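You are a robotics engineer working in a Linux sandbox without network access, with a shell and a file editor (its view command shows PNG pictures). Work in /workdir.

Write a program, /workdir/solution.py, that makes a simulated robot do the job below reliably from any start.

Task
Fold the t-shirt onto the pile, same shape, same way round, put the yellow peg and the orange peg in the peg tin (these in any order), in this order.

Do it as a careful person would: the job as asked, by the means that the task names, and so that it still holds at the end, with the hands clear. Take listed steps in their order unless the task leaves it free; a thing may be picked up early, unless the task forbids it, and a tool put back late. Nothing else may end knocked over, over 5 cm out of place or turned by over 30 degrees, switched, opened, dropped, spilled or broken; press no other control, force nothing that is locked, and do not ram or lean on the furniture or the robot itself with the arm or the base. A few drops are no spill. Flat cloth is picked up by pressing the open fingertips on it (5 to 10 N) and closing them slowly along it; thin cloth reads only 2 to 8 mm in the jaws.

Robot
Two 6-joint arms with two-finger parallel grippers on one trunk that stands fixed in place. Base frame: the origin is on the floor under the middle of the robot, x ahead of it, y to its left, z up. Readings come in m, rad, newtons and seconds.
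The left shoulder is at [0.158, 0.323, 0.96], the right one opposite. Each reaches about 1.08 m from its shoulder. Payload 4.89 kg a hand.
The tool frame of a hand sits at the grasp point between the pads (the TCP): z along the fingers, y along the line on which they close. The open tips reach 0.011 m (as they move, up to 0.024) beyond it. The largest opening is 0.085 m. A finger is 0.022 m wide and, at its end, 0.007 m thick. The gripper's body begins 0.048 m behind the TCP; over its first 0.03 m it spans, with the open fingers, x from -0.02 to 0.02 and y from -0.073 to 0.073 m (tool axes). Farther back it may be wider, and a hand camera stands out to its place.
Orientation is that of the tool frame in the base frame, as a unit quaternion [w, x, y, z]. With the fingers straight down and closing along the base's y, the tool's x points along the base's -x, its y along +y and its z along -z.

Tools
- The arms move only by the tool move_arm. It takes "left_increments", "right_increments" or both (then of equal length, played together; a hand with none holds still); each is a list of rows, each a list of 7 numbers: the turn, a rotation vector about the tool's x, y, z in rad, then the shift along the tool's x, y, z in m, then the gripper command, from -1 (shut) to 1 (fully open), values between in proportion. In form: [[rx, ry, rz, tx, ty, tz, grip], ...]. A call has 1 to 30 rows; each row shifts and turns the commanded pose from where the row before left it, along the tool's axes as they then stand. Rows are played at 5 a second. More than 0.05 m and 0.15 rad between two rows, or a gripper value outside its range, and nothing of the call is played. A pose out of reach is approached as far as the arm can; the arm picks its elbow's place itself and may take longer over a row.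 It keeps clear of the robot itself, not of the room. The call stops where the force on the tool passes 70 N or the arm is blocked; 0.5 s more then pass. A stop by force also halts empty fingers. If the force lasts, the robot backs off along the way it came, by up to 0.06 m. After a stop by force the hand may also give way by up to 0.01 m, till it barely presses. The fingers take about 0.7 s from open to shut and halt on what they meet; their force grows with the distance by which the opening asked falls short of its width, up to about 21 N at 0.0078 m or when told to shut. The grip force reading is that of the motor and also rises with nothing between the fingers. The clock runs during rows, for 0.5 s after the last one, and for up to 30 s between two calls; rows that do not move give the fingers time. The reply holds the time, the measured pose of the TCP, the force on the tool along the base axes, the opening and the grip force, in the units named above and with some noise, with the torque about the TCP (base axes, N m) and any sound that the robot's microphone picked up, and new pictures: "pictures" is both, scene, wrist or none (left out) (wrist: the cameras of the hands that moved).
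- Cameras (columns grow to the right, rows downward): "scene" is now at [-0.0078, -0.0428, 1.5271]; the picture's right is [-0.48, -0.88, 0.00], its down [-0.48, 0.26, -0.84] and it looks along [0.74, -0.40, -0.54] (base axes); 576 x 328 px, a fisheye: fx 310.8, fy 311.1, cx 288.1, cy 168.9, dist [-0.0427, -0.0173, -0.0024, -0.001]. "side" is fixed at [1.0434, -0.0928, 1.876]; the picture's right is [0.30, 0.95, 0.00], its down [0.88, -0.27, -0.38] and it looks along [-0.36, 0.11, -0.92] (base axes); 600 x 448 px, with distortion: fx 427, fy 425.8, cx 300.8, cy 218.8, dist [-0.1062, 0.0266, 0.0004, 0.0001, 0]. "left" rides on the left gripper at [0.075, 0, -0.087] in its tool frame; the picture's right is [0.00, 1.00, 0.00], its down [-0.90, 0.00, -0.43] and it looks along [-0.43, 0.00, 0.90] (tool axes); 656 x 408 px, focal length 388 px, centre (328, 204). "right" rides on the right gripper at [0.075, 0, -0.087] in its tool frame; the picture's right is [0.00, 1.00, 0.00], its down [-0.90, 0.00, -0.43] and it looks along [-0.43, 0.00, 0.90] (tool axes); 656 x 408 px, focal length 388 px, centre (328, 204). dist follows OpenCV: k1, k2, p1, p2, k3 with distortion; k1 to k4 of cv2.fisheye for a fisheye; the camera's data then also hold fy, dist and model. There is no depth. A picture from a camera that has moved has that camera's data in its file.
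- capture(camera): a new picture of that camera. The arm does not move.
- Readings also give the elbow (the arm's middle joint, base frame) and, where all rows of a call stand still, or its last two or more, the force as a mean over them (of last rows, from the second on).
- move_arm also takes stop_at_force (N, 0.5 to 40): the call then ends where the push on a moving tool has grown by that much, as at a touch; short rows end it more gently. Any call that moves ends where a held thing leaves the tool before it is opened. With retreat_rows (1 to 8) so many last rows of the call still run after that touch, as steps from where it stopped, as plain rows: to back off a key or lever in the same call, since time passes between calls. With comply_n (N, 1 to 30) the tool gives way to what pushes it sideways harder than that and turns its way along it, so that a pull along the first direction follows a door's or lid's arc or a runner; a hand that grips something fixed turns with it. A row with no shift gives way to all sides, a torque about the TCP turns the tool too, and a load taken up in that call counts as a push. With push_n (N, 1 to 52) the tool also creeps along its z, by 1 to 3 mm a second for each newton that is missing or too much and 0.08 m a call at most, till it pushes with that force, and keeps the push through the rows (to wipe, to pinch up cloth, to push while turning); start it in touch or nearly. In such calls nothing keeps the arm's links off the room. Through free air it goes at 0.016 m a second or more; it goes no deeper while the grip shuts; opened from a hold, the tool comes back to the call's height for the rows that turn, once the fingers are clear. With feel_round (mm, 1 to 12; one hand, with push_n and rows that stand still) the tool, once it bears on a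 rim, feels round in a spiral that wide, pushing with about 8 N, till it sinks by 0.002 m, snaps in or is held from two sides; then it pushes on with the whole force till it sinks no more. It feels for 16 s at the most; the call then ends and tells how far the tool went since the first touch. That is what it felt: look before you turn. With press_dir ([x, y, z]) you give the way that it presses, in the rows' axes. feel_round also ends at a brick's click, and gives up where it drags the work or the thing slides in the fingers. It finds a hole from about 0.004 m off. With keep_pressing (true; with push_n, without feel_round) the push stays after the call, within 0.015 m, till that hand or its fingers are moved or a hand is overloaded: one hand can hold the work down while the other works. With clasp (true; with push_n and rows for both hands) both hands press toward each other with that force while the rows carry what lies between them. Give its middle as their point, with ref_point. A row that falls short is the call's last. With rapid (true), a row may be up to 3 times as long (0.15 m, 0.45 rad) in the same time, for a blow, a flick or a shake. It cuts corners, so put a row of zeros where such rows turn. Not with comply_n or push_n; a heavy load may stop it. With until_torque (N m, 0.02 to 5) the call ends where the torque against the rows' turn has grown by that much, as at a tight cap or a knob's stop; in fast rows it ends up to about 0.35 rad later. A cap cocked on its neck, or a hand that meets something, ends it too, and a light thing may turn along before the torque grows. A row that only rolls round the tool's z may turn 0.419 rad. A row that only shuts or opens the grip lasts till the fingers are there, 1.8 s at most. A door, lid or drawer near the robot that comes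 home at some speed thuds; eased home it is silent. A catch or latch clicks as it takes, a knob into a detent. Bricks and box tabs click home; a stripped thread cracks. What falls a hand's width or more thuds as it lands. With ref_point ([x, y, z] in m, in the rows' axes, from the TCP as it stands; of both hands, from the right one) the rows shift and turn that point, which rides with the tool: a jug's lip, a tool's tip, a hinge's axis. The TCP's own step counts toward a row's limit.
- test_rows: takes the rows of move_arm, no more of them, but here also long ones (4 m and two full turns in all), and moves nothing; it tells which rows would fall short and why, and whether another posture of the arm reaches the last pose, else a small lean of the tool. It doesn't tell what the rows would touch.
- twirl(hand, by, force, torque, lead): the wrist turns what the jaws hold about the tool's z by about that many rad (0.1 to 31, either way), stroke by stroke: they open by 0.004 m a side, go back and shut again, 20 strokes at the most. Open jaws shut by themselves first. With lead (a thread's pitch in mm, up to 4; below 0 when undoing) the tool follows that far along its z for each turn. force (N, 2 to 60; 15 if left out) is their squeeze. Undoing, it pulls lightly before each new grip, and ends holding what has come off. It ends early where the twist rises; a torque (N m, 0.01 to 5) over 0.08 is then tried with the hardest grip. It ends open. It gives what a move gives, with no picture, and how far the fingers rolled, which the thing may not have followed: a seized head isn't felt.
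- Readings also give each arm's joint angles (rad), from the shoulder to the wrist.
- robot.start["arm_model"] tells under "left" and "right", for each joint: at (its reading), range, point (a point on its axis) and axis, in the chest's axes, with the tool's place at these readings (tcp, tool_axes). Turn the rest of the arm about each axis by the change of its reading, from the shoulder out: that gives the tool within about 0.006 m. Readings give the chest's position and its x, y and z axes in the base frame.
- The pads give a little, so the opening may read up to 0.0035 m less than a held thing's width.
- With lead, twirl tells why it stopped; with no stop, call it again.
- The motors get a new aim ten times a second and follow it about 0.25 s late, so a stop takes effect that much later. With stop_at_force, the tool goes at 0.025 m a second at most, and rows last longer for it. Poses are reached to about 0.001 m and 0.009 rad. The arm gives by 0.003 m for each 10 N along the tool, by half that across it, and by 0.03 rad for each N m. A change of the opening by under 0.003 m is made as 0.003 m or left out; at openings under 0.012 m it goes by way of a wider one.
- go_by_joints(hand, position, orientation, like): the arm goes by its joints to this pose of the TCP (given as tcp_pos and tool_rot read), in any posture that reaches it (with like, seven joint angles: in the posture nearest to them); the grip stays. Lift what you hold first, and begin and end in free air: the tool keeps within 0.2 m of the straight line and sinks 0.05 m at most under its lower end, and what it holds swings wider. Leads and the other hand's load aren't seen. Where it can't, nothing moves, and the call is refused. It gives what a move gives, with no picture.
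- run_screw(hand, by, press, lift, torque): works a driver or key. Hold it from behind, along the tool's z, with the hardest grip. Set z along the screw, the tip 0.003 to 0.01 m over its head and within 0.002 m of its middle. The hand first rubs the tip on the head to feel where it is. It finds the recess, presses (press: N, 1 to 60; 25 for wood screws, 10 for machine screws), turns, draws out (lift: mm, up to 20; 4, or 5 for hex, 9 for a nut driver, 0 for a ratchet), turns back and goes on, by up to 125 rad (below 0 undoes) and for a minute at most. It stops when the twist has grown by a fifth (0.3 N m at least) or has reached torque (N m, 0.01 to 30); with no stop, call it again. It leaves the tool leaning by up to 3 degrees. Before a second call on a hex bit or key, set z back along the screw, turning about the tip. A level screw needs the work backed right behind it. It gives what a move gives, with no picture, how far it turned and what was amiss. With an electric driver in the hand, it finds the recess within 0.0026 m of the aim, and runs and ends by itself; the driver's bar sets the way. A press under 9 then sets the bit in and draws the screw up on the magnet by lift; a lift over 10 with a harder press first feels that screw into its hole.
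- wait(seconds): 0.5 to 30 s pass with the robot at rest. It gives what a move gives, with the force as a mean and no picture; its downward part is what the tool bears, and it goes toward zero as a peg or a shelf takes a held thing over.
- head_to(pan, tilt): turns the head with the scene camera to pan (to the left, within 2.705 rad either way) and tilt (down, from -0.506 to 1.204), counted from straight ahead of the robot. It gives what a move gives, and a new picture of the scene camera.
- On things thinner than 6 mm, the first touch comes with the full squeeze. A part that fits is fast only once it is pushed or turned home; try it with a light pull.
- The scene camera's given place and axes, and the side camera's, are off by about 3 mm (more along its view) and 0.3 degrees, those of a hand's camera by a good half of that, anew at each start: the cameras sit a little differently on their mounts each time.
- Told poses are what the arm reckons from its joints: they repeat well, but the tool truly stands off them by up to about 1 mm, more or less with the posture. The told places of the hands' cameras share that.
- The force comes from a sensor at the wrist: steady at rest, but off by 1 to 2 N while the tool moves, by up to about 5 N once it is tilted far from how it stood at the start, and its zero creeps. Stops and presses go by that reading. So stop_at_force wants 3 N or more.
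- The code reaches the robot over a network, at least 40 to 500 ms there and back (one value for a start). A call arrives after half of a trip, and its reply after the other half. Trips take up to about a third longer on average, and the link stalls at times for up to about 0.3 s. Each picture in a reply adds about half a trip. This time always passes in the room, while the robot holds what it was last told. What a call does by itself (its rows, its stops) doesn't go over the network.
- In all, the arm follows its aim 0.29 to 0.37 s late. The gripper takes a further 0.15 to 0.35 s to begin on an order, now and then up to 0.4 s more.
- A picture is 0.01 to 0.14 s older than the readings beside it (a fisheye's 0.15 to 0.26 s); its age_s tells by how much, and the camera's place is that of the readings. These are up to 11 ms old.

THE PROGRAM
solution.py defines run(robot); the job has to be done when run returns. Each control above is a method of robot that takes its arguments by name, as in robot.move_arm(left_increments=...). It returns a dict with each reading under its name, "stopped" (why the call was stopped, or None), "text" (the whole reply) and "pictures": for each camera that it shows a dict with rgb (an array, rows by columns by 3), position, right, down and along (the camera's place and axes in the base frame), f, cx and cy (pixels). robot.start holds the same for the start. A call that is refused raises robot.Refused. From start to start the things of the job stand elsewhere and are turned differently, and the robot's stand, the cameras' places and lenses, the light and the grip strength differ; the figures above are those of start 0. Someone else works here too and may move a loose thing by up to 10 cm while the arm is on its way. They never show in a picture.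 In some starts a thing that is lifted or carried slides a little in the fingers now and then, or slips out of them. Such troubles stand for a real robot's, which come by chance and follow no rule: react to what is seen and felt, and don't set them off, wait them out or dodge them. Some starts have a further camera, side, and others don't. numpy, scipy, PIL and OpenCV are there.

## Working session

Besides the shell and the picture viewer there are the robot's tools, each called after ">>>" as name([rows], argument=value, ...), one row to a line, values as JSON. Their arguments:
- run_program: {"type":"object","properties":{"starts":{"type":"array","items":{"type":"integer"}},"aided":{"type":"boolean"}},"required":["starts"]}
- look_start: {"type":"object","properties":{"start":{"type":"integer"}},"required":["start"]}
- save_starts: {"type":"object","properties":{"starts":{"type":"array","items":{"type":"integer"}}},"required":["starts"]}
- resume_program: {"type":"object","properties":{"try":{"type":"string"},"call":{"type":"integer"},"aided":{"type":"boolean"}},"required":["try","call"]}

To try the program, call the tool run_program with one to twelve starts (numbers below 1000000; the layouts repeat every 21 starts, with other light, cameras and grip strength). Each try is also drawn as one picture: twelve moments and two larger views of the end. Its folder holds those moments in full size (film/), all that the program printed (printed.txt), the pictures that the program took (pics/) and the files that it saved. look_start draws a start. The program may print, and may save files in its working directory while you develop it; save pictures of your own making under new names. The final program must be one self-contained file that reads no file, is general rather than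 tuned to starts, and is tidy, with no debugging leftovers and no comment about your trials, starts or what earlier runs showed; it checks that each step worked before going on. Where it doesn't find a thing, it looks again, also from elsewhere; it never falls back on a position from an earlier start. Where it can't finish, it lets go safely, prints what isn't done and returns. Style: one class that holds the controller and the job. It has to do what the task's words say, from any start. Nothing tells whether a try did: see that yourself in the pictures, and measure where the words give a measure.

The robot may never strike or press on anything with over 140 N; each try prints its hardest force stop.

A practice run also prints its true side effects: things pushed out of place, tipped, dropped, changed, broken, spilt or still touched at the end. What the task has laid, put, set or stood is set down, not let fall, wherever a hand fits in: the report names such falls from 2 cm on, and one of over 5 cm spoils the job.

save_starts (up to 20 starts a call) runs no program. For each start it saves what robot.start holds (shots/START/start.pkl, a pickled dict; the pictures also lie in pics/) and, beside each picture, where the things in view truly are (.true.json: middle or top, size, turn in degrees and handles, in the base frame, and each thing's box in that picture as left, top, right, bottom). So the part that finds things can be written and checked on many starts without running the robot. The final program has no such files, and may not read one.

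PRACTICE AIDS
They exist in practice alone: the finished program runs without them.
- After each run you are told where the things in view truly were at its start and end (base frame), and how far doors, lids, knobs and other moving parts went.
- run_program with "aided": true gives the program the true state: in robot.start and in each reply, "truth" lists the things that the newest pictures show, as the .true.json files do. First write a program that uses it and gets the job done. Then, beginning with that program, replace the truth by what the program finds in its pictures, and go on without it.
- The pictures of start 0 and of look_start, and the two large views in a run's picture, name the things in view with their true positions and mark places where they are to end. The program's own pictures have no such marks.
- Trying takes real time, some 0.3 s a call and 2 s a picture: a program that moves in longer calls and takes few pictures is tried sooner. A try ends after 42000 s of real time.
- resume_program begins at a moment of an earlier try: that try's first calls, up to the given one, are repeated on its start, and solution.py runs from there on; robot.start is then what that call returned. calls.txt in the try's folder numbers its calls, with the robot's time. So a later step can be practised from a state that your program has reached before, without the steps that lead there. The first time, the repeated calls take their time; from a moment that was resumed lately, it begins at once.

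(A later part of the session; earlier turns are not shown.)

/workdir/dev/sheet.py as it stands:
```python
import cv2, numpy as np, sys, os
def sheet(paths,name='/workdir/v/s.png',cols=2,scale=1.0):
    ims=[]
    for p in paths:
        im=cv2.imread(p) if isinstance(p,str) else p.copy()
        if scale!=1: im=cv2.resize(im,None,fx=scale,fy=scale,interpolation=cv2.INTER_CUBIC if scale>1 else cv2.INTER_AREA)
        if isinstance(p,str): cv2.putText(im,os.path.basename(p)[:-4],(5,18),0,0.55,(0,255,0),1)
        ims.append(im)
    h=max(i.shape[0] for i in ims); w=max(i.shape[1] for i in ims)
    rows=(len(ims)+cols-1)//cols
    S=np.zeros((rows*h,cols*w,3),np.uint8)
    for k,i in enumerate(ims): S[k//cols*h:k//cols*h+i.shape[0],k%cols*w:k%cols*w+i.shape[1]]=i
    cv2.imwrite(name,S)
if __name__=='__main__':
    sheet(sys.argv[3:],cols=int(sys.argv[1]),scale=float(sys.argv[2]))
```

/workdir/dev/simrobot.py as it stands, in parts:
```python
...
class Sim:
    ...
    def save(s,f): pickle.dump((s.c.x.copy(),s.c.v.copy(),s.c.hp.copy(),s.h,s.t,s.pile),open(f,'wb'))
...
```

View /workdir/v/s.png

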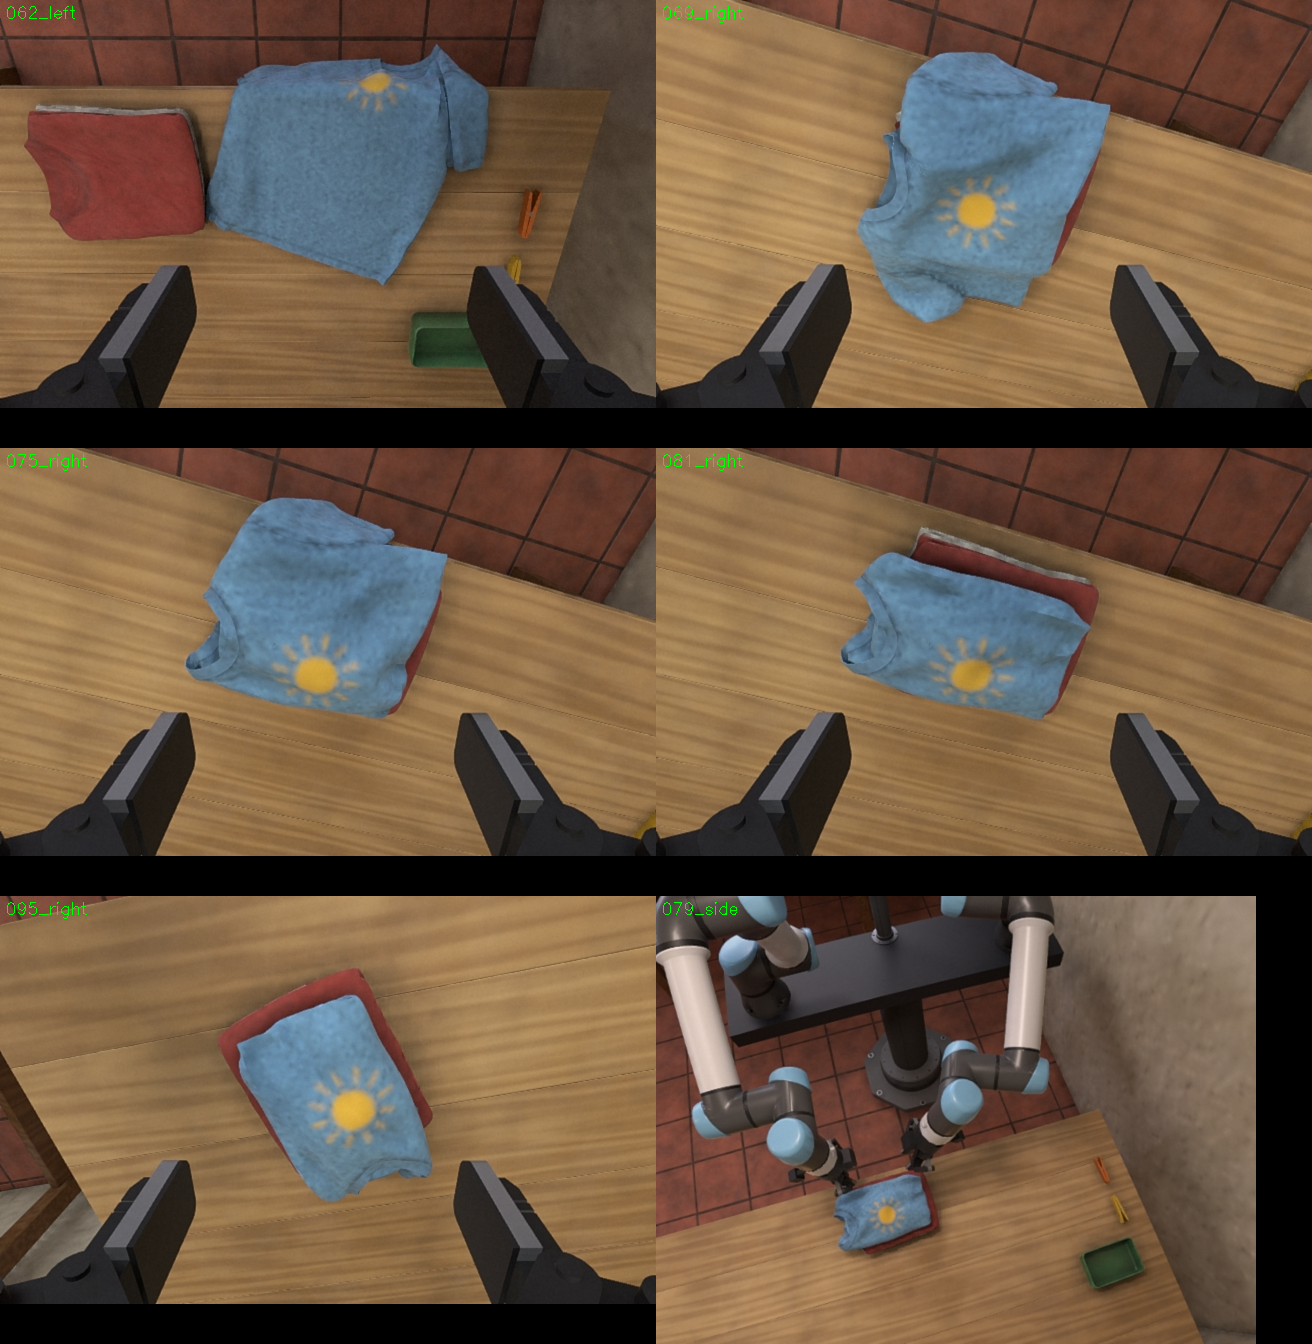

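```bash
cd /workdir; for n in 3 13 14 19 8 1 4 11 16 20; do echo "== $n"; grep -A12 '>> var' runs/009_start$n/printed.txt | cut -c1-220; done
```

```text
== 3
[32 57.0|173] >> var {} Place(at=(0.11-0.20500000000001117j), yaw=-1.5707963267948966) 0.11499999999998883
[33 59.2|181] move_arm look_at<inspect<spread_shirt 5 R l: -0.236+0.420j z0.299 F[0.3 0.2 0.2] o0.0853 r: 0.132-0.128j z0.310 F[ 0.1 -0.1 -0.2] o0.0853
[34 59.2|182] capture look_at<inspect<spread_shirt right 
[35 69.8|657] move_arm pinch<spread_shirt<spread_shirt 16 R l: 0.166+0.019j z0.002 F[1.2 0.6 6.1] o0.0052 r: 0.291-0.175j z0.005 F[-1.6  1.8  4.8] o0.0039
[36 72.7|810] move_arm lay_out<lay_out<spread_shirt 10 R l: 0.001+0.246j z0.444 F[ 1.3 -4.   0.7] o0.0047 r: -0.001-0.012j z0.476 F[ 0.3  2.2 -2.6] o0.0039
[37 76.1|933] move_arm lay_out<lay_out<spread_shirt 11 R l: -0.029+0.246j z0.031 F[ 1.3 -4.4  0.6] o0.0047 r: -0.030-0.013j z0.031 F[-0.1  2.6 -1.9] o0.0039
[38 78.0|992] move_arm let_go<lay_out<lay_out 5  l: -0.049+0.296j z0.102 F[ 1.1 -1.7  1.3] o0.04 r: -0.049-0.064j z0.103 F[-0.6 -0.7 -1.8] o0.04
[38 78.0|992] >> spread true 0.055+0.117j 0 corners 0.048+0.096j 0.053+0.307j 0.114+0.275j 0.040-0.120j neck 0.048+0.053j top 0.065
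[39 78.0|997] capture snap<spread_shirt<fold_shirt side 
[40 80.5|1015] move_arm look_at<inspect<see_pile 7 R l: -0.236+0.421j z0.300 F[ 0.  -0.2  0.1] o0.0853 r: 0.147-0.414j z0.311 F[-0.1 -0.6  0.5] o0.0853
[41 80.5|1016] capture look_at<inspect<see_pile right 
[41 80.5|1016] >> see pile 0.237-0.413j -7.9 true 0.236-0.414j -98
[41 80.5|1016] >> push 0.237-0.413j -8 -> 0.181-0.526j -43 diff 0.59 dir -90
== 13
[32 64.6|207] >> var {} Place(at=(0.11-0.1150000000000102j), yaw=-1.5707963267948966) 0.2049999999999898
[33 68.3|217] move_arm look_at<inspect<spread_shirt 5 R l: -0.290+0.420j z0.299 F[ 0.2  0.4 -0.2] o0.0851 r: 0.109-0.174j z0.309 F[ 0.  -0.1 -0.2] o0.0851
[34 68.3|219] capture look_at<inspect<spread_shirt right 
[35 79.3|701] move_arm pinch<spread_shirt<spread_shirt 17 R l: 0.172-0.037j z0.005 F[-0.7  0.3  1.8] o0.0046 r: 0.278-0.236j z0.007 F[-1.2  1.3  5.9] o0.0049
[36 83.0|869] move_arm lay_out<lay_out<spread_shirt 12 R l: -0.071+0.335j z0.444 F[-0.8 -2.7 -1.4] o0.0049 r: -0.075+0.077j z0.473 F[-0.5  1.9 -0.7] o0.0046
[37 86.5|988] move_arm lay_out<lay_out<spread_shirt 10 R l: -0.030+0.334j z0.030 F[-0.9 -2.5 -0.8] o0.0049 r: -0.033+0.076j z0.028 F[-0.2  1.9 -0.5] o0.0046
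[38 89.5|1046] move_arm let_go<lay_out<lay_out 5  l: -0.049+0.385j z0.103 F[-0.8 -0.4 -0.7] o0.0409 r: -0.052+0.026j z0.101 F[-0.7 -0.3 -0.6] o0.0403
[38 89.5|1046] >> spread true 0.038+0.213j -0 corners 0.131+0.027j 0.243+0.277j 0.031+0.349j -0.003+0.045j neck -0.020+0.297j top 0.768
[39 89.5|1054] capture snap<spread_shirt<fold_shirt side 
[40 92.6|1067] move_arm look_at<inspect<see_pile 7 R l: -0.290+0.419j z0.299 F[0.1 0.1 0. ] o0.0851 r: 0.095-0.468j z0.310 F[-0.3  0.1  0.1] o0.0851
[41 92.6|1068] capture look_at<inspect<see_pile right 
[41 92.6|1068] >> see pile 0.184-0.476j 7.9 true 0.189-0.475j -84
[41 92.6|1069] >> push 0.184-0.476j 8 -> 0.192-0.325j -50 diff 0.60 dir 90
== 14
[25 39.8|121] >> var {} Place(at=(0.11-0.28000000000001135j), yaw=-1.5707963267948966) 0.039999999999988656
[26 41.7|127] move_arm look_at<inspect<spread_shirt 5 R l: -0.148+0.420j z0.300 F[ 0.8 -0.2 -0.1] o0.0852 r: 0.124-0.173j z0.311 F[ 0.1 -0.2  0.5] o0.0848
[27 41.7|128] capture look_at<inspect<spread_shirt right 
[28 48.1|361] move_arm pinch<spread_shirt<spread_shirt 17 R l: 0.199-0.016j z0.002 F[ 0.9 -0.6  6.5] o0.0044 r: 0.232-0.244j z0.004 F[0.  1.3 6.1] o0.0048
[29 51.3|548] move_arm lay_out<lay_out<spread_shirt 12 R l: -0.002+0.168j z0.444 F[-1.2 -3.8 -1.5] o0.0044 r: -0.002-0.091j z0.478 F[-2.3  2.3 -1.7] o0.0044
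[30 54.6|713] move_arm lay_out<lay_out<spread_shirt 12 R l: -0.032+0.171j z0.031 F[-1.2 -3.8 -1.2] o0.0044 r: -0.031-0.089j z0.032 F[-2.2  2.  -0.9] o0.0044
[31 56.4|786] move_arm let_go<lay_out<lay_out 5  l: -0.050+0.221j z0.102 F[-1.6 -2.  -1.3] o0.0404 r: -0.049-0.140j z0.103 F[-2.4 -0.8 -1.3] o0.0404
[31 56.4|786] >> spread true 0.057+0.029j 0 corners 0.055-0.052j 0.025+0.134j 0.135+0.202j 0.138-0.128j neck 0.039+0.009j top 0.068
[32 56.4|791] capture snap<spread_shirt<fold_shirt side 
[33 58.7|818] move_arm look_at<inspect<see_pile 7 R l: -0.148+0.421j z0.301 F[ 0.1 -0.2 -0.2] o0.0852 r: 0.104-0.420j z0.310 F[-0.2  0.3  0.2] o0.0852
[34 58.7|819] capture look_at<inspect<see_pile right 
[34 58.7|819] >> see pile 0.195-0.419j 26.6 true 0.199-0.418j -65
[34 58.7|820] >> push 0.195-0.419j 27 -> 0.153-0.336j 13 diff 0.30 dir 90
== 19
[25 48.4|147] >> var {'inset': 0.06} Place(at=(0.11-0.28500000000000814j), yaw=-1.5707963267948966) 0.03499999999999187
[26 50.8|154] move_arm look_at<inspect<spread_shirt 4 R l: -0.146+0.420j z0.299 F[0.4 0.3 0.7] o0.0851 r: 0.129-0.310j z0.310 F[ 0.1 -0.4 -0.4] o0.0851
[27 50.8|156] capture look_at<inspect<spread_shirt right 
[28 61.9|629] move_arm pinch<spread_shirt<spread_shirt 17 R l: 0.177-0.184j z0.002 F[ 0.  -0.2  4.7] o0.004 r: 0.276-0.393j z0.004 F[-1.2  2.   8.1] o0.0056
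[29 65.3|805] move_arm lay_out<lay_out<spread_shirt 11 R l: 0.001+0.165j z0.443 F[-0.2 -3.3  0.9] o0.004 r: 0.001-0.096j z0.478 F[0.3 5.4 0.9] o0.0048
[30 68.9|936] move_arm lay_out<lay_out<spread_shirt 12 R l: -0.030+0.165j z0.030 F[-0.3 -2.7  1.3] o0.004 r: -0.028-0.094j z0.032 F[-0.2  5.3  1.6] o0.0048
[31 71.1|998] move_arm let_go<lay_out<lay_out 5  l: -0.050+0.216j z0.102 F[ 0.  -0.9  1.5] o0.04 r: -0.048-0.144j z0.104 F[-0.8  3.7  0.4] o0.04
[31 71.1|998] >> spread true 0.048+0.054j 0 corners 0.187-0.128j 0.254+0.144j 0.071+0.172j -0.049-0.119j neck -0.036+0.119j top 0.77
[32 71.1|1007] capture snap<spread_shirt<fold_shirt side 
[33 74.1|1034] move_arm look_at<inspect<see_pile 7 R l: -0.145+0.420j z0.300 F[0.4 0.1 0.4] o0.0851 r: 0.121-0.571j z0.311 F[-0.1  0.3  0. ] o0.0851
[34 74.1|1035] capture look_at<inspect<see_pile right 
[34 74.1|1035] >> see pile 0.209-0.591j 29.7 true 0.210-0.585j -62
[34 74.1|1035] >> push 0.209-0.591j 30 -> 0.267-0.299j -83 diff 0.56 dir 90
== 8
[25 44.4|137] >> var {'inset': 0.06} Place(at=(0.11-0.2500000000000083j), yaw=-1.5707963267948966) 0.06999999999999168
[26 46.5|144] move_arm look_at<inspect<spread_shirt 4 R l: -0.193+0.421j z0.300 F[-0.3  0.4 -0.1] o0.0852 r: 0.105-0.247j z0.311 F[-0.9  0.3  0.3] o0.0852
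[27 46.5|145] capture look_at<inspect<spread_shirt right 
[28 57.7|594] move_arm pinch<spread_shirt<spread_shirt 17 R l: 0.182-0.107j z0.003 F[-1.1 -0.1  1.6] o0.0052 r: 0.218-0.332j z0.004 F[0.  1.2 6.5] o0.006
[29 61.2|785] move_arm lay_out<lay_out<spread_shirt 12 R l: 0.000+0.200j z0.444 F[ 0.1 -1.4 -0.9] o0.0048 r: -0.002-0.061j z0.477 F[-2.8  3.9 -0.3] o0.0052
[30 64.8|931] move_arm lay_out<lay_out<spread_shirt 12 R l: -0.030+0.200j z0.031 F[ 0.1 -0.9 -1.2] o0.0048 r: -0.030-0.059j z0.031 F[-2.9  3.9  0.8] o0.0052
[31 66.8|991] move_arm let_go<lay_out<lay_out 5  l: -0.050+0.251j z0.103 F[ 0.   0.2 -0.8] o0.04 r: -0.050-0.110j z0.104 F[-2.7  1.4  0.1] o0.04
[31 66.8|991] >> spread true 0.052+0.084j 0 corners 0.163-0.106j 0.265+0.142j 0.047+0.229j 0.012-0.069j neck -0.009+0.165j top 0.77
[32 66.8|998] capture snap<spread_shirt<fold_shirt side 
[33 69.5|1033] move_arm look_at<inspect<see_pile 7 R l: -0.193+0.420j z0.300 F[-0.3  0.  -0.6] o0.0852 r: 0.095-0.541j z0.310 F[-0.1  0.9  0.8] o0.0852
[34 69.5|1034] capture look_at<inspect<see_pile right 
[34 69.5|1034] >> see pile 0.186-0.556j -10.0 true 0.191-0.560j -101
[34 69.5|1034] >> push 0.186-0.556j -10 -> 0.217-0.428j -48 diff 0.60 dir 90
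== 1
[32 62.1|198] >> var {'inset': 0.075} Place(at=(0.11-0.29000000000000814j), yaw=-1.5707963267948966) 0.029999999999991867
[33 64.6|207] move_arm look_at<inspect<spread_shirt 4 R l: -0.134+0.420j z0.300 F[0.1 0.3 0.2] o0.0851 r: 0.104-0.319j z0.309 F[ 0.2  0.8 -1.3] o0.0851
[34 64.6|210] capture look_at<inspect<spread_shirt right 
[35 75.5|744] move_arm pinch<spread_shirt<spread_shirt 17 R l: 0.144-0.192j z0.002 F[0.3 0.2 3.4] o0.0049 r: 0.272-0.386j z0.004 F[-1.1  1.8  8. ] o0.0046
[36 78.9|886] move_arm lay_out<lay_out<spread_shirt 11 R l: -0.000+0.161j z0.444 F[-1.9  0.4  1. ] o0.0049 r: 0.001-0.099j z0.476 F[-0.1  1.5  0.3] o0.0046
[37 82.5|1001] move_arm lay_out<lay_out<spread_shirt 12 R l: -0.031+0.161j z0.030 F[-2.  -0.1  1.2] o0.0049 r: -0.030-0.100j z0.029 F[0.  2.5 0.3] o0.0046
[38 84.7|1046] move_arm let_go<lay_out<lay_out 5  l: -0.051+0.211j z0.103 F[-2.2  1.9  1.1] o0.0399 r: -0.050-0.150j z0.102 F[-0.4  0.9  0.7] o0.0403
[38 84.7|1046] >> spread true 0.052+0.035j -0 corners 0.176-0.146j 0.246+0.113j 0.058+0.166j -0.004-0.137j neck -0.016+0.105j top 0.769
[39 84.7|1054] capture snap<spread_shirt<fold_shirt side 
[40 87.7|1081] move_arm look_at<inspect<see_pile 7 R l: -0.133+0.421j z0.301 F[0.1 0.1 0.2] o0.0851 r: 0.092-0.519j z0.311 F[ 0.4 -0.1 -0.7] o0.0847
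[41 87.7|1083] capture look_at<inspect<see_pile right 
[41 87.7|1083] >> see pile 0.181-0.533j -3.7 true 0.183-0.534j -94
[41 87.7|1083] >> push 0.181-0.533j -4 -> 0.278-0.530j -20 diff 0.54 dir 0
== 4
[32 64.0|203] >> var {'swing': 0} Place(at=(0.11-0.20500000000001162j), yaw=-1.5707963267948966) 0.11499999999998839
[33 66.8|212] move_arm look_at<inspect<spread_shirt 5 R l: -0.237+0.419j z0.300 F[-0.7 -0.8  0.2] o0.0851 r: 0.111-0.172j z0.309 F[-0.1  0.5  0.5] o0.0849
[34 66.8|214] capture look_at<inspect<spread_shirt right 
[35 77.5|666] move_arm pinch<spread_shirt<spread_shirt 17 R l: 0.135-0.048j z0.003 F[0.4 0.5 5.5] o0.0048 r: 0.280-0.220j z0.005 F[-2.1  2.4  6.7] o0.0044
[36 80.5|818] move_arm lay_out<spread_shirt<spread_shirt 9 R l: 0.302+0.245j z0.423 F[-0.5 -1.  -0.9] o0.0048 r: 0.297-0.012j z0.456 F[-0.3  5.6  1.8] o0.0044
[37 84.4|962] move_arm lay_out<spread_shirt<spread_shirt 14  l: -0.049+0.244j z0.030 F[-0.3 -1.8 -1.3] o0.0048 r: -0.051-0.013j z0.029 F[0.4 5.2 1.2] o0.0044
[38 86.6|1026] move_arm let_go<lay_out<spread_shirt 5  l: -0.070+0.294j z0.103 F[-0.5 -0.2 -1.3] o0.0396 r: -0.071-0.064j z0.101 F[-0.5  2.2  1.2] o0.0405
[38 86.6|1026] >> spread true 0.093+0.112j 0 corners 0.069+0.072j 0.079+0.286j 0.005+0.255j 0.156-0.083j neck 0.138+0.100j top 0.056
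[39 86.6|1036] capture snap<spread_shirt<fold_shirt side 
[40 90.0|1046] move_arm look_at<inspect<see_pile 7 R l: -0.236+0.419j z0.301 F[-0.7 -0.4 -0.1] o0.0851 r: 0.106-0.446j z0.310 F[-0.9  0.4  0.6] o0.0851
[41 90.0|1048] capture look_at<inspect<see_pile right 
[41 90.0|1048] >> see pile 0.198-0.452j -1.6 true 0.200-0.451j -93
[41 90.0|1048] >> push 0.198-0.452j -2 -> 0.253-0.282j -25 diff 0.31 dir 90
== 11
[25 42.0|125] >> var {'swing': 0} Place(at=(0.11-0.2550000000000101j), yaw=-1.5707963267948966) 0.0649999999999899
[26 44.2|131] move_arm look_at<inspect<spread_shirt 5 R l: -0.190+0.420j z0.301 F[-0.1  0.   0.4] o0.0853 r: 0.139-0.173j z0.309 F[-0.2 -0.3 -0.4] o0.0848
[27 44.2|133] capture look_at<inspect<spread_shirt right 
[28 54.2|591] move_arm pinch<spread_shirt<spread_shirt 17 R l: 0.194-0.030j z0.003 F[1.  0.  4.9] o0.0057 r: 0.261-0.247j z0.005 F[0.  2.  8.8] o0.0043
[29 57.3|758] move_arm lay_out<spread_shirt<spread_shirt 10 R l: 0.299+0.194j z0.425 F[ 0.4 -1.6 -1. ] o0.0051 r: 0.298-0.064j z0.456 F[-0.3  1.   0.1] o0.0043
[30 61.0|898] move_arm lay_out<spread_shirt<spread_shirt 14  l: -0.051+0.195j z0.030 F[ 0.8 -2.1 -0.9] o0.0051 r: -0.050-0.065j z0.028 F[-0.1  1.6  0.7] o0.0041
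[31 62.9|955] move_arm let_go<lay_out<spread_shirt 5  l: -0.070+0.245j z0.103 F[ 0.5  0.1 -0.6] o0.0405 r: -0.070-0.115j z0.101 F[-0.4 -0.3 -0.4] o0.04
[31 62.9|955] >> spread true 0.080+0.018j -0 corners 0.002-0.084j 0.000+0.105j 0.107+0.229j 0.169-0.199j neck 0.121+0.009j top 0.051
[32 62.9|960] capture snap<spread_shirt<fold_shirt side 
[33 65.5|973] move_arm look_at<inspect<see_pile 7 R l: -0.189+0.420j z0.301 F[-0.1  0.2  0.2] o0.0853 r: 0.109-0.463j z0.311 F[0.3 0.1 0.1] o0.0848
[34 65.5|974] capture look_at<inspect<see_pile right 
[34 65.5|974] >> see pile 0.200-0.469j 1.9 true 0.204-0.470j -87
[34 65.5|974] >> push 0.200-0.469j 2 -> 0.267-0.253j -88 diff 0.94 dir 90
== 16
[45 77.9|240] >> var {'swing': 0, 'inset': 0.075} Place(at=(0.11-0.2600000000000069j), yaw=-1.5707963267948966) 0.059999999999993114
[46 79.8|247] move_arm look_at<inspect<spread_shirt 4 R l: -0.184+0.422j z0.299 F[ 0.2 -0.3 -0.4] o0.0853 r: 0.121-0.363j z0.311 F[ 1.3  0.4 -1.1] o0.0848
[47 79.8|249] capture look_at<inspect<spread_shirt right 
[48 94.3|854] move_arm pinch<spread_shirt<spread_shirt 18 R l: 0.158-0.249j z0.006 F[1.2 0.2 0.1] o0.0051 r: 0.282-0.447j z0.004 F[0.8 1.1 4.8] o0.0049
[49 97.3|959] move_arm lay_out<spread_shirt<spread_shirt 10 R l: 0.299+0.189j z0.423 F[ 1.4 -0.6 -0.1] o0.0051 r: 0.299-0.070j z0.458 F[ 1.6 -0.2 -1.5] o0.0043
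[50 100.9|1063] move_arm lay_out<spread_shirt<spread_shirt 14  l: -0.051+0.190j z0.030 F[ 2.  -1.  -0.2] o0.0051 r: -0.049-0.071j z0.031 F[ 2.3  0.2 -0.5] o0.0043
[51 102.8|1099] move_arm let_go<lay_out<spread_shirt 5  l: -0.071+0.241j z0.103 F[ 2.3  0.7 -0.1] o0.04 r: -0.069-0.122j z0.103 F[ 1.7 -1.7 -0.4] o0.0405
[51 102.8|1099] >> spread true 0.049+0.060j -0 corners 0.104-0.052j 0.080+0.199j 0.014+0.217j 0.050-0.137j neck 0.017+0.090j top 0.069
[52 102.8|1102] capture snap<spread_shirt<fold_shirt side 
[53 105.2|1120] move_arm look_at<inspect<see_pile 7 R l: -0.184+0.421j z0.300 F[ 0.3  0.1 -0.2] o0.0853 r: 0.097-0.594j z0.310 F[ 1.3 -1.5  0. ] o0.0853
[54 105.2|1121] capture look_at<inspect<see_pile right 
[54 105.2|1121] >> see pile 0.183-0.614j 20.6 true 0.186-0.609j -70
[54 105.2|1121] >> push 0.183-0.614j 21 -> 0.183-0.410j -61 diff 0.68 dir 90
== 20
[39 68.8|229] >> var {'swing': 0, 'inset': 0.06} Place(at=(0.11-0.285000000000008j), yaw=-1.5707963267948966) 0.03499999999999198
[40 70.6|235] move_arm look_at<inspect<spread_shirt 4 R l: -0.145+0.421j z0.299 F[ 0.3 -0.2  0.4] o0.0853 r: 0.107-0.306j z0.308 F[-0.3  0.4 -0.2] o0.0853
[41 70.6|236] capture look_at<inspect<spread_shirt right 
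[42 81.1|707] move_arm pinch<spread_shirt<spread_shirt 17 R l: 0.190-0.167j z0.003 F[-0.4 -1.2  0.5] o0.0041 r: 0.223-0.389j z0.004 F[-1.   3.  12.3] o0.0068
[43 83.9|833] move_arm lay_out<spread_shirt<spread_shirt 10 R l: 0.299+0.166j z0.425 F[ 0.1 -4.5 -0.8] o0.0041 r: 0.299-0.092j z0.455 F[ 0.1  3.2 -0.3] o0.0061
[44 87.5|954] move_arm lay_out<spread_shirt<spread_shirt 14  l: -0.050+0.164j z0.030 F[ 1.1 -4.6 -0.7] o0.0041 r: -0.050-0.094j z0.029 F[0.3 3.5 0. ] o0.0061
[45 89.2|1000] move_arm let_go<lay_out<spread_shirt 5  l: -0.070+0.215j z0.103 F[ 0.9 -1.3 -0.8] o0.0401 r: -0.069-0.145j z0.101 F[-0.1  0.5 -0.9] o0.0401
[45 89.2|1000] >> spread true 0.051+0.030j 0 corners 0.095-0.053j 0.076+0.200j 0.140+0.202j 0.005-0.187j neck 0.029+0.021j top 0.07
[46 89.2|1003] capture snap<spread_shirt<fold_shirt side 
[47 91.4|1025] move_arm look_at<inspect<see_pile 7 R l: -0.145+0.421j z0.300 F[0.  0.3 0.1] o0.0853 r: 0.173-0.560j z0.308 F[ 0.   0.1 -0.3] o0.0853
[48 91.4|1026] capture look_at<inspect<see_pile right 
[48 91.4|1026] >> see pile 0.262-0.578j 4.4 true 0.265-0.579j -86
[48 91.4|1026] >> push 0.262-0.578j 4 -> 0.276-0.431j -31 diff 0.32 dir 90
```

```bash
cd /workdir; F=""; for n in 0 3 13 14; do F="$F $(ls runs/009_start$n/pics/*_scene.png | sed -n '5,9p' | tr '\n' ' ')"; done; echo $F; python dev/sheet.py 5 0.6 $F
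```

```text
runs/009_start0/pics/043_scene.png runs/009_start0/pics/044_scene.png runs/009_start0/pics/045_scene.png runs/009_start0/pics/046_scene.png runs/009_start0/pics/063_scene.png runs/009_start3/pics/043_scene.png runs/009_start3/pics/044_scene.png runs/009_start3/pics/045_scene.png runs/009_start3/pics/046_scene.png runs/009_start13/pics/044_scene.png runs/009_start13/pics/045_scene.png runs/009_start13/pics/046_scene.png runs/009_start13/pics/047_scene.png runs/009_start14/pics/034_scene.png runs/009_start14/pics/035_scene.png runs/009_start14/pics/036_scene.png runs/009_start14/pics/037_scene.png
```

View /workdir/v/s.png

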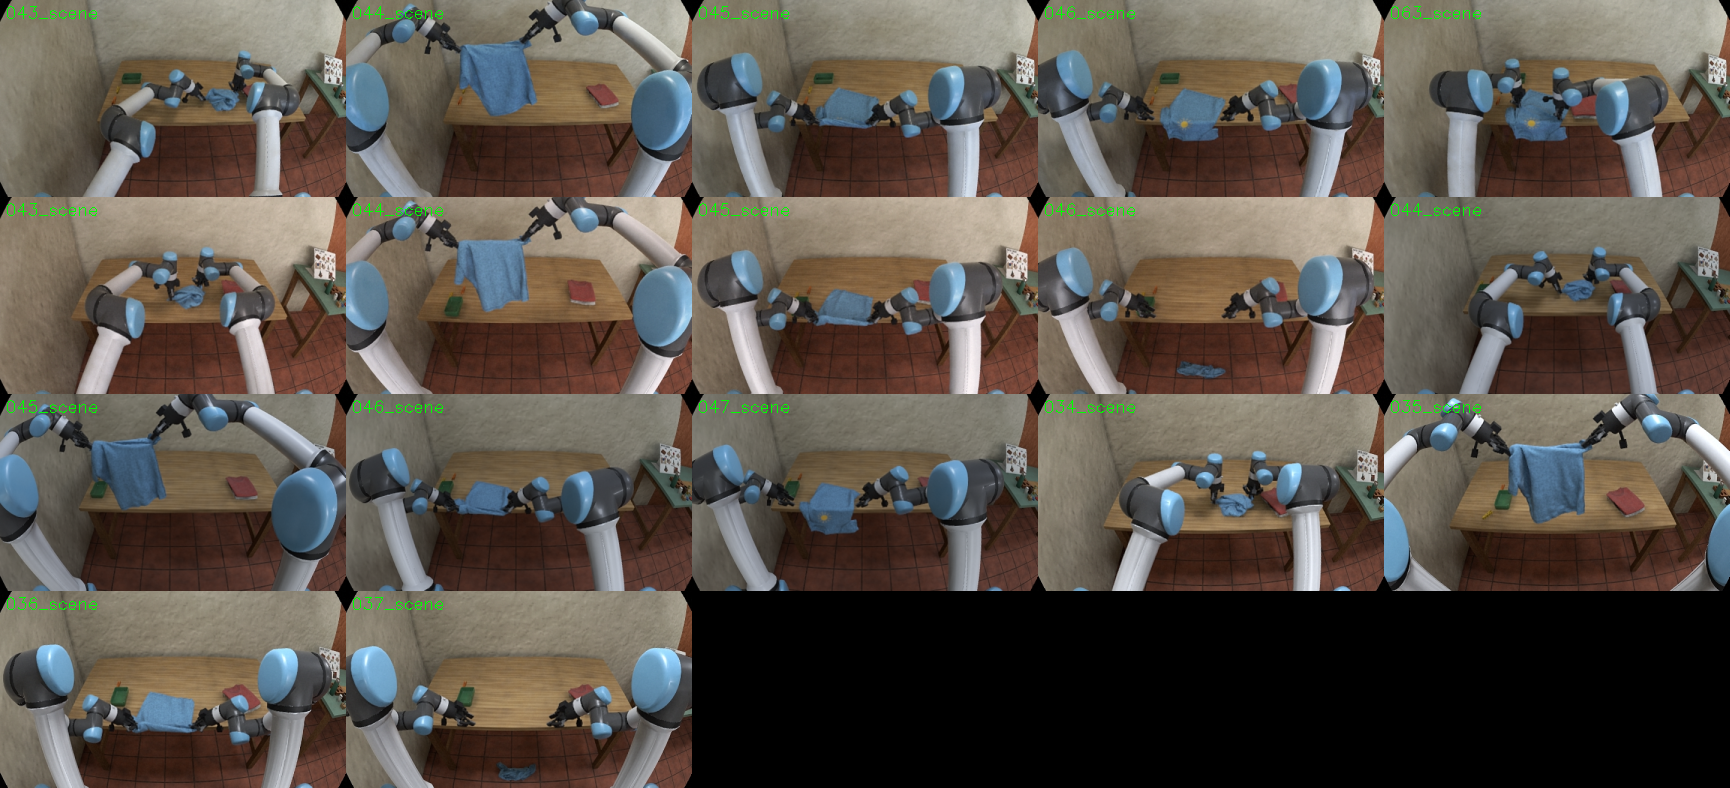

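```bash
cd /workdir; for n in 10 12 14 24 3 31; do echo "== $n"; ls runs/006_start$n/pics/*.png | xargs -n1 basename | tr '\n' ' '; echo; done; for n in 0 3 13 14 19 8 1 4 11 16 20; do echo "== 9:$n"; ls runs/009_start$n/pics/*.png | xargs -n1 basename | tr '\n' ' ' | cut -c150-; echo; done
```

```text
== 10
000_left.png 000_right.png 000_scene.png 000_side.png 001_scene.png 002_scene.png 003_left.png 003_right.png 005_left.png 005_right.png 005_scene.png 006_scene.png 007_side.png 008_left.png 008_right.png 009_side.png 010_left.png 010_right.png 012_left.png 012_right.png 014_side.png 015_left.png 015_right.png 017_left.png 017_right.png 019_side.png 020_right.png 021_right.png 022_right.png 022_scene.png 023_side.png 025_scene.png 026_left.png 026_right.png 027_side.png 
== 12
000_left.png 000_right.png 000_scene.png 000_side.png 001_scene.png 002_scene.png 003_left.png 003_right.png 005_left.png 005_right.png 005_scene.png 006_scene.png 007_side.png 008_left.png 008_right.png 009_side.png 010_left.png 010_right.png 012_left.png 012_right.png 014_side.png 015_left.png 015_right.png 016_left.png 016_right.png 018_side.png 019_right.png 020_right.png 021_right.png 021_scene.png 022_side.png 023_scene.png 024_left.png 024_right.png 025_side.png 
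== 14
000_left.png 000_right.png 000_scene.png 000_side.png 026_left.png 027_left.png 029_left.png 029_scene.png 030_left.png 031_left.png 
== 24
000_left.png 000_right.png 000_scene.png 000_side.png 001_scene.png 002_scene.png 003_left.png 003_right.png 005_left.png 005_right.png 005_scene.png 006_scene.png 007_side.png 008_left.png 008_right.png 009_side.png 010_left.png 010_right.png 012_left.png 012_right.png 014_side.png 015_right.png 016_left.png 016_right.png 018_side.png 019_right.png 020_right.png 022_right.png 022_scene.png 023_side.png 024_scene.png 025_left.png 025_right.png 026_side.png 
== 3
000_left.png 000_right.png 000_scene.png 000_side.png 001_scene.png 002_scene.png 003_left.png 003_right.png 007_left.png 007_right.png 007_scene.png 008_scene.png 009_side.png 010_left.png 010_right.png 011_side.png 012_left.png 012_right.png 014_left.png 014_right.png 016_side.png 017_left.png 017_right.png 019_left.png 019_right.png 021_side.png 022_right.png 023_right.png 025_right.png 025_scene.png 026_side.png 027_scene.png 028_left.png 028_right.png 029_side.png 
== 31
000_left.png 000_right.png 000_scene.png 000_side.png 001_scene.png 002_scene.png 003_left.png 003_right.png 005_left.png 005_right.png 005_scene.png 006_scene.png 007_side.png 008_left.png 008_right.png 009_side.png 011_left.png 011_right.png 012_left.png 012_right.png 013_side.png 015_right.png 016_left.png 016_right.png 018_side.png 019_right.png 020_right.png 022_right.png 022_scene.png 023_side.png 024_scene.png 025_left.png 025_right.png 026_side.png 
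== 9:0
40_left.png 041_scene.png 042_right.png 043_scene.png 044_scene.png 045_scene.png 046_scene.png 047_side.png 049_right.png 055_right.png 060_right.png 062_left.png 063_scene.png 064_scene.png 065_scene.png 066_scene.png 067_side.png 069_right.png 070_scene.png 071_scene.png 072_scene.png 073_side.png 075_right.png 076_scene.png 077_scene.png 078_scene.png 079_side.png 081_right.png 086_right.png 091_right.png 095_right.png 097_left.png 106_left.png 108_left.png 110_left.png 118_left.png 121_left.png 123_left.png 131_left.png 

== 9:3
40_left.png 041_scene.png 042_right.png 043_scene.png 044_scene.png 045_scene.png 046_scene.png 047_side.png 049_right.png 055_right.png 060_right.png 065_right.png 070_right.png 073_left.png 

== 9:13
41_left.png 042_scene.png 043_right.png 044_scene.png 045_scene.png 046_scene.png 047_scene.png 048_side.png 050_right.png 056_right.png 061_right.png 066_right.png 071_right.png 074_left.png 

== 9:14
32_scene.png 033_right.png 034_scene.png 035_scene.png 036_scene.png 037_scene.png 038_side.png 040_right.png 045_right.png 050_right.png 055_right.png 060_right.png 062_left.png 

== 9:19
33_scene.png 034_right.png 035_scene.png 036_scene.png 037_scene.png 038_scene.png 039_side.png 041_right.png 047_right.png 053_right.png 055_left.png 

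== 9:8
32_scene.png 033_right.png 034_scene.png 035_scene.png 036_scene.png 037_scene.png 038_side.png 040_right.png 046_right.png 051_right.png 054_left.png 

== 9:1
40_left.png 042_scene.png 043_right.png 044_scene.png 045_scene.png 046_scene.png 047_scene.png 048_side.png 050_right.png 055_right.png 061_right.png 066_right.png 071_right.png 074_left.png 

== 9:4
42_left.png 043_scene.png 044_right.png 045_scene.png 046_scene.png 047_scene.png 048_scene.png 049_side.png 051_right.png 057_right.png 062_right.png 068_right.png 070_left.png 

== 9:11
32_scene.png 033_right.png 034_scene.png 035_scene.png 036_scene.png 037_scene.png 038_side.png 040_right.png 046_right.png 051_right.png 054_left.png 

== 9:16
g 019_left.png 028_right.png 038_left.png 047_left.png 056_left.png 057_scene.png 058_right.png 059_scene.png 060_scene.png 061_scene.png 062_scene.png 063_side.png 065_right.png 071_right.png 076_right.png 078_left.png 

== 9:20
40_left.png 049_left.png 050_scene.png 051_right.png 052_scene.png 053_scene.png 054_scene.png 055_scene.png 056_side.png 058_right.png 063_right.png 069_right.png 071_left.png 
```

```bash
cd /workdir; python - <<'P'
from PIL import Image
P='runs/009_start0/pics/'
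a=Image.open(P+'081_right.png').crop((160,50,480,300)).resize((800,625),Image.LANCZOS)
b=Image.open(P+'095_right.png').crop((180,60,500,310)).resize((800,625),Image.LANCZOS)
c=Image.open(P+'079_side.png').crop((150,240,310,365)).resize((800,625),Image.LANCZOS)
d=Image.open(P+'078_scene.png').crop((230,130,390,255)).resize((800,625),Image.LANCZOS)
s=Image.new('RGB',(1600,1250)); s.paste(a,(0,0)); s.paste(b,(800,0)); s.paste(c,(0,625)); s.paste(d,(800,625)); s.save('v/s.png')
P
```

```text
(no output)
```

View /workdir/v/s.png

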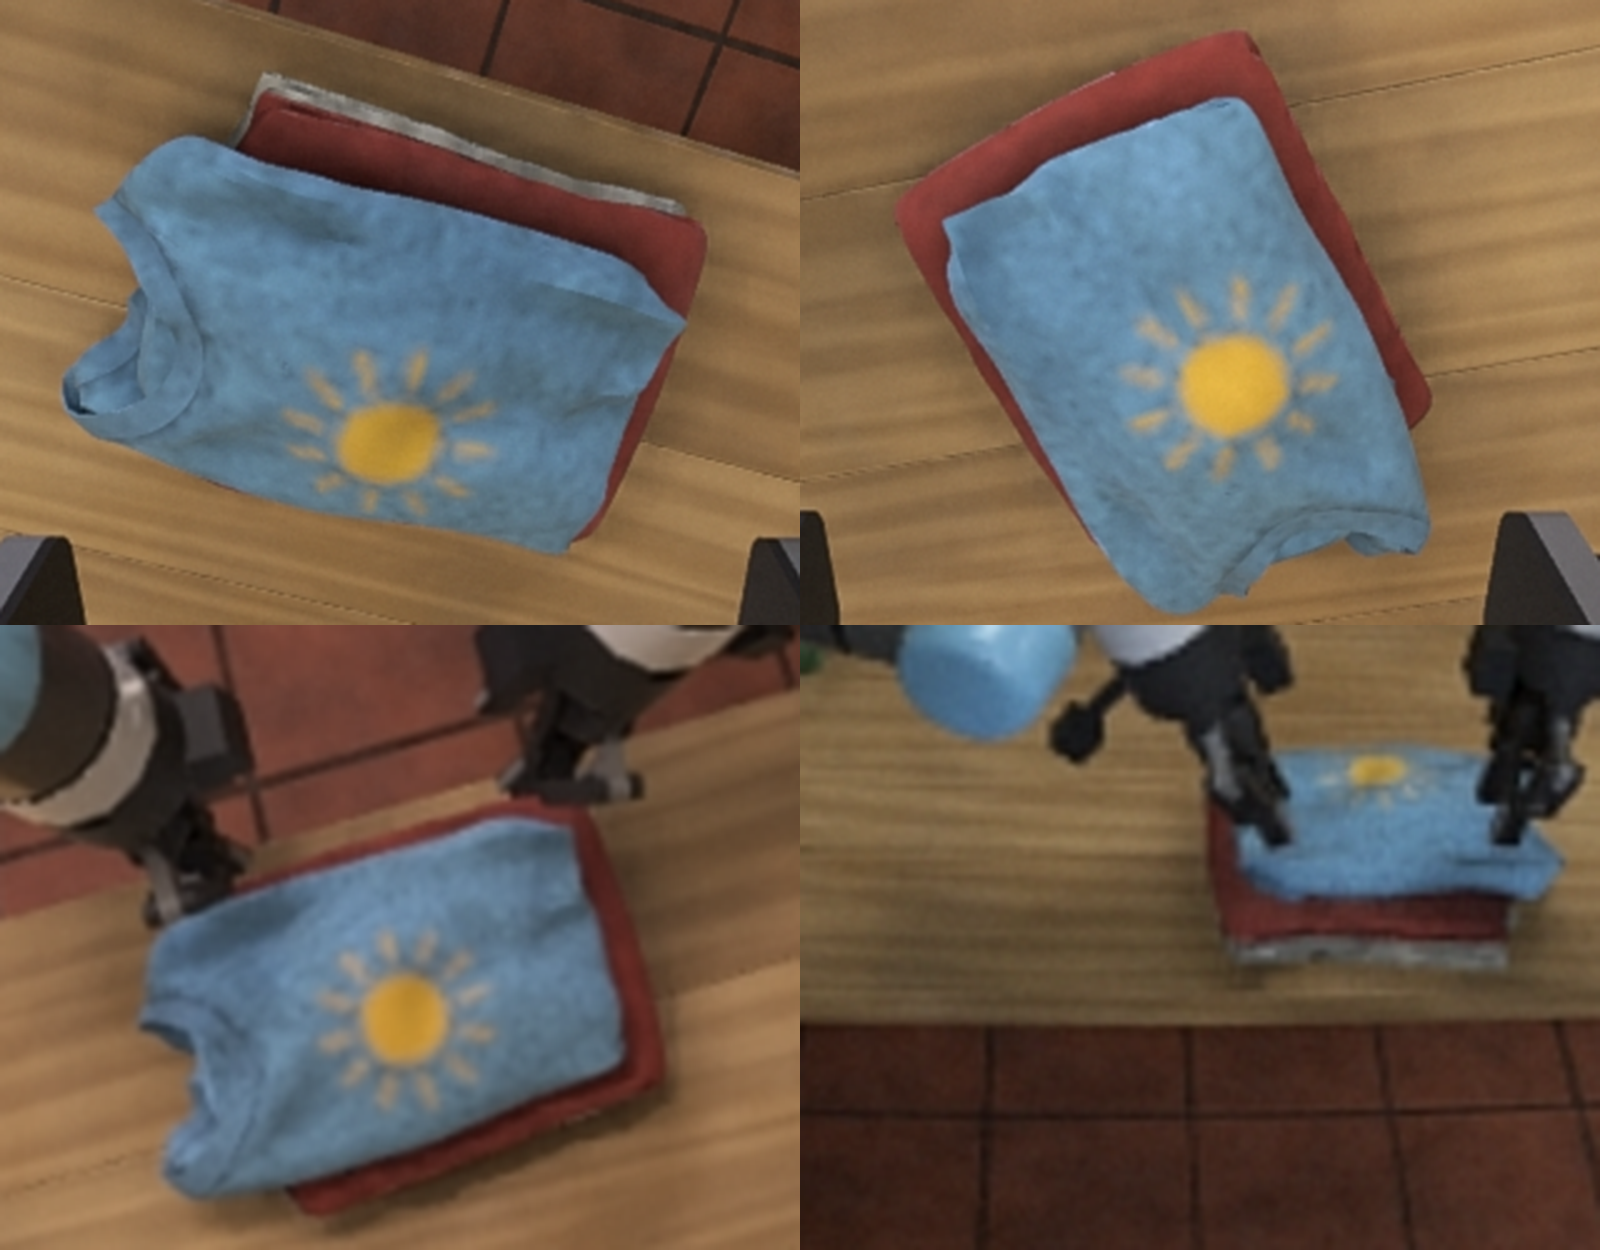

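```bash
cd /workdir; cat dev/top.py; cat dev/cam.py; grep -n "lay\|hang" dev/e4.py | head -30; python dev/sheet.py 4 0.7 runs/006_start10/pics/009_side.png runs/006_start12/pics/009_side.png runs/006_start24/pics/009_side.png runs/006_start31/pics/009_side.png runs/006_start3/pics/011_side.png runs/009_start0/pics/047_side.png runs/009_start13/pics/048_side.png runs/009_start19/pics/039_side.png runs/009_start8/pics/038_side.png runs/009_start1/pics/048_side.png  runs/006_start3/pics/009_side.png runs/006_start10/pics/007_side.png
```

```text
import sys; sys.path.insert(0,'/workdir/dev')
from cam import *; from sheet import sheet
def top(path,x0,x1,y0,y1,res=0.0008,z=0.742):
    c=load(path); im=ortho(c,x0,x1,y0,y1,res,z)
    px=lambda x,y:(int((y1-y)/res),int((x1-x)/res))
    xs=np.arange(np.ceil(x0/0.05)*0.05,x1,0.05); ys=np.arange(np.ceil(y0/0.05)*0.05,y1,0.05)
    for x in xs:
        cv2.putText(im,f'{x:.2f}',px(x,y1),0,0.35,(255,255,255),1)
        for y in ys: cv2.drawMarker(im,px(x,y),(255,255,255),0,5)
    for y in ys: cv2.putText(im,f'{y:.2f}',px(x0+0.003,y+0.012),0,0.35,(255,255,255),1)
    return im
if __name__=='__main__':
    a=[float(x) for x in sys.argv[1:6]]
    sheet([top(p,*a) for p in sys.argv[6:]],cols=2 if len(sys.argv)>7 else 1)
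import numpy as np, cv2, json
def load(path):
    c=json.load(open(path[:-4]+'.json')); c['rgb']=cv2.imread(path)[:,:,::-1].copy(); return c
def project(c,P):
    A=np.array([c['right'],c['down'],c['along']],float); q=(np.asarray(P,float)-np.array(c['position']))@A.T
    z=np.maximum(q[...,2],1e-6); x=q[...,0]/z; y=q[...,1]/z
    m=c.get('model')
    if m=='fisheye':
        k=c['dist']; r=np.hypot(x,y)+1e-12; t=np.minimum(np.arctan(r),1.3); s=t*(1+k[0]*t**2+k[1]*t**4+k[2]*t**6+k[3]*t**8)/r; x=x*s;y=y*s
    elif m=='radial':
        k=c['dist']; r2=x*x+y*y; s=1+k[0]*r2+k[1]*r2*r2; x,y=x*s+2*k[2]*x*y+k[3]*(r2+2*x*x),y*s+k[2]*(r2+2*y*y)+2*k[3]*x*y
    return np.stack([c['f']*x+c['cx'],c.get('fy',c['f'])*y+c['cy']],-1)
def ray(c,uv):
    uv=np.asarray(uv,float).reshape(-1,1,2); K=np.array([[c['f'],0,c['cx']],[0,c.get('fy',c['f']),c['cy']],[0,0,1]])
    m=c.get('model')
    if m=='fisheye': n=cv2.fisheye.undistortPoints(uv,K,np.array(c['dist'],float))
    elif m=='radial': n=cv2.undistortPoints(uv,K,np.array(c['dist'],float))
    else: n=cv2.undistortPoints(uv,K,None)
    n=n.reshape(-1,2); d=np.c_[n,np.ones(len(n))]@np.array([c['right'],c['down'],c['along']],float)
    return d/np.linalg.norm(d,axis=1,keepdims=True)
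def onplane(c,uv,z):
    d=ray(c,uv); p=np.array(c['position']); return p+d*((z-p[2])/d[:,2])[:,None]
def ortho(c,x0,x1,y0,y1,res,z=0.74):
    xs=np.arange(x1,x0,-res); ys=np.arange(y1,y0,-res)
    P=np.stack([*np.meshgrid(xs,ys,indexing='ij'),np.full((len(xs),len(ys)),z)],-1)
    uv=project(c,P).astype(np.float32)
    return cv2.remap(np.ascontiguousarray(c['rgb'][:,:,::-1]),uv[...,0],uv[...,1],cv2.INTER_LINEAR)
19:    hang=lambda x,z,dz,**k:two(lambda h,g:reachable(h,P((x,yc+g*0.13),z-g*dz/2,-g*D(70),D(40))),**k)
20:    b.path(*b.pinch(G,hover=0.08),two(lambda h,g:reachable(h,mod(G[h][0],z=0.15,w=0)),v=0.08),hang(edge+0.24,0.44,V['dz'],v=0.08),tag='pinch A',pics='scene')
21:    st=[hang(edge+0.28,0.34,V['dz']),hang(edge+0.06,0.12,V['dz']/2),hang(edge+0.02,0.025,0)]
23:    c,neck=look(edge+0.08,yc,0.4,st,'lay A')
36:    b.path(*st,hold(edge+0.04,0.02,45,25,90),tag='lay B',pics='scene'); b.cap('side')
```

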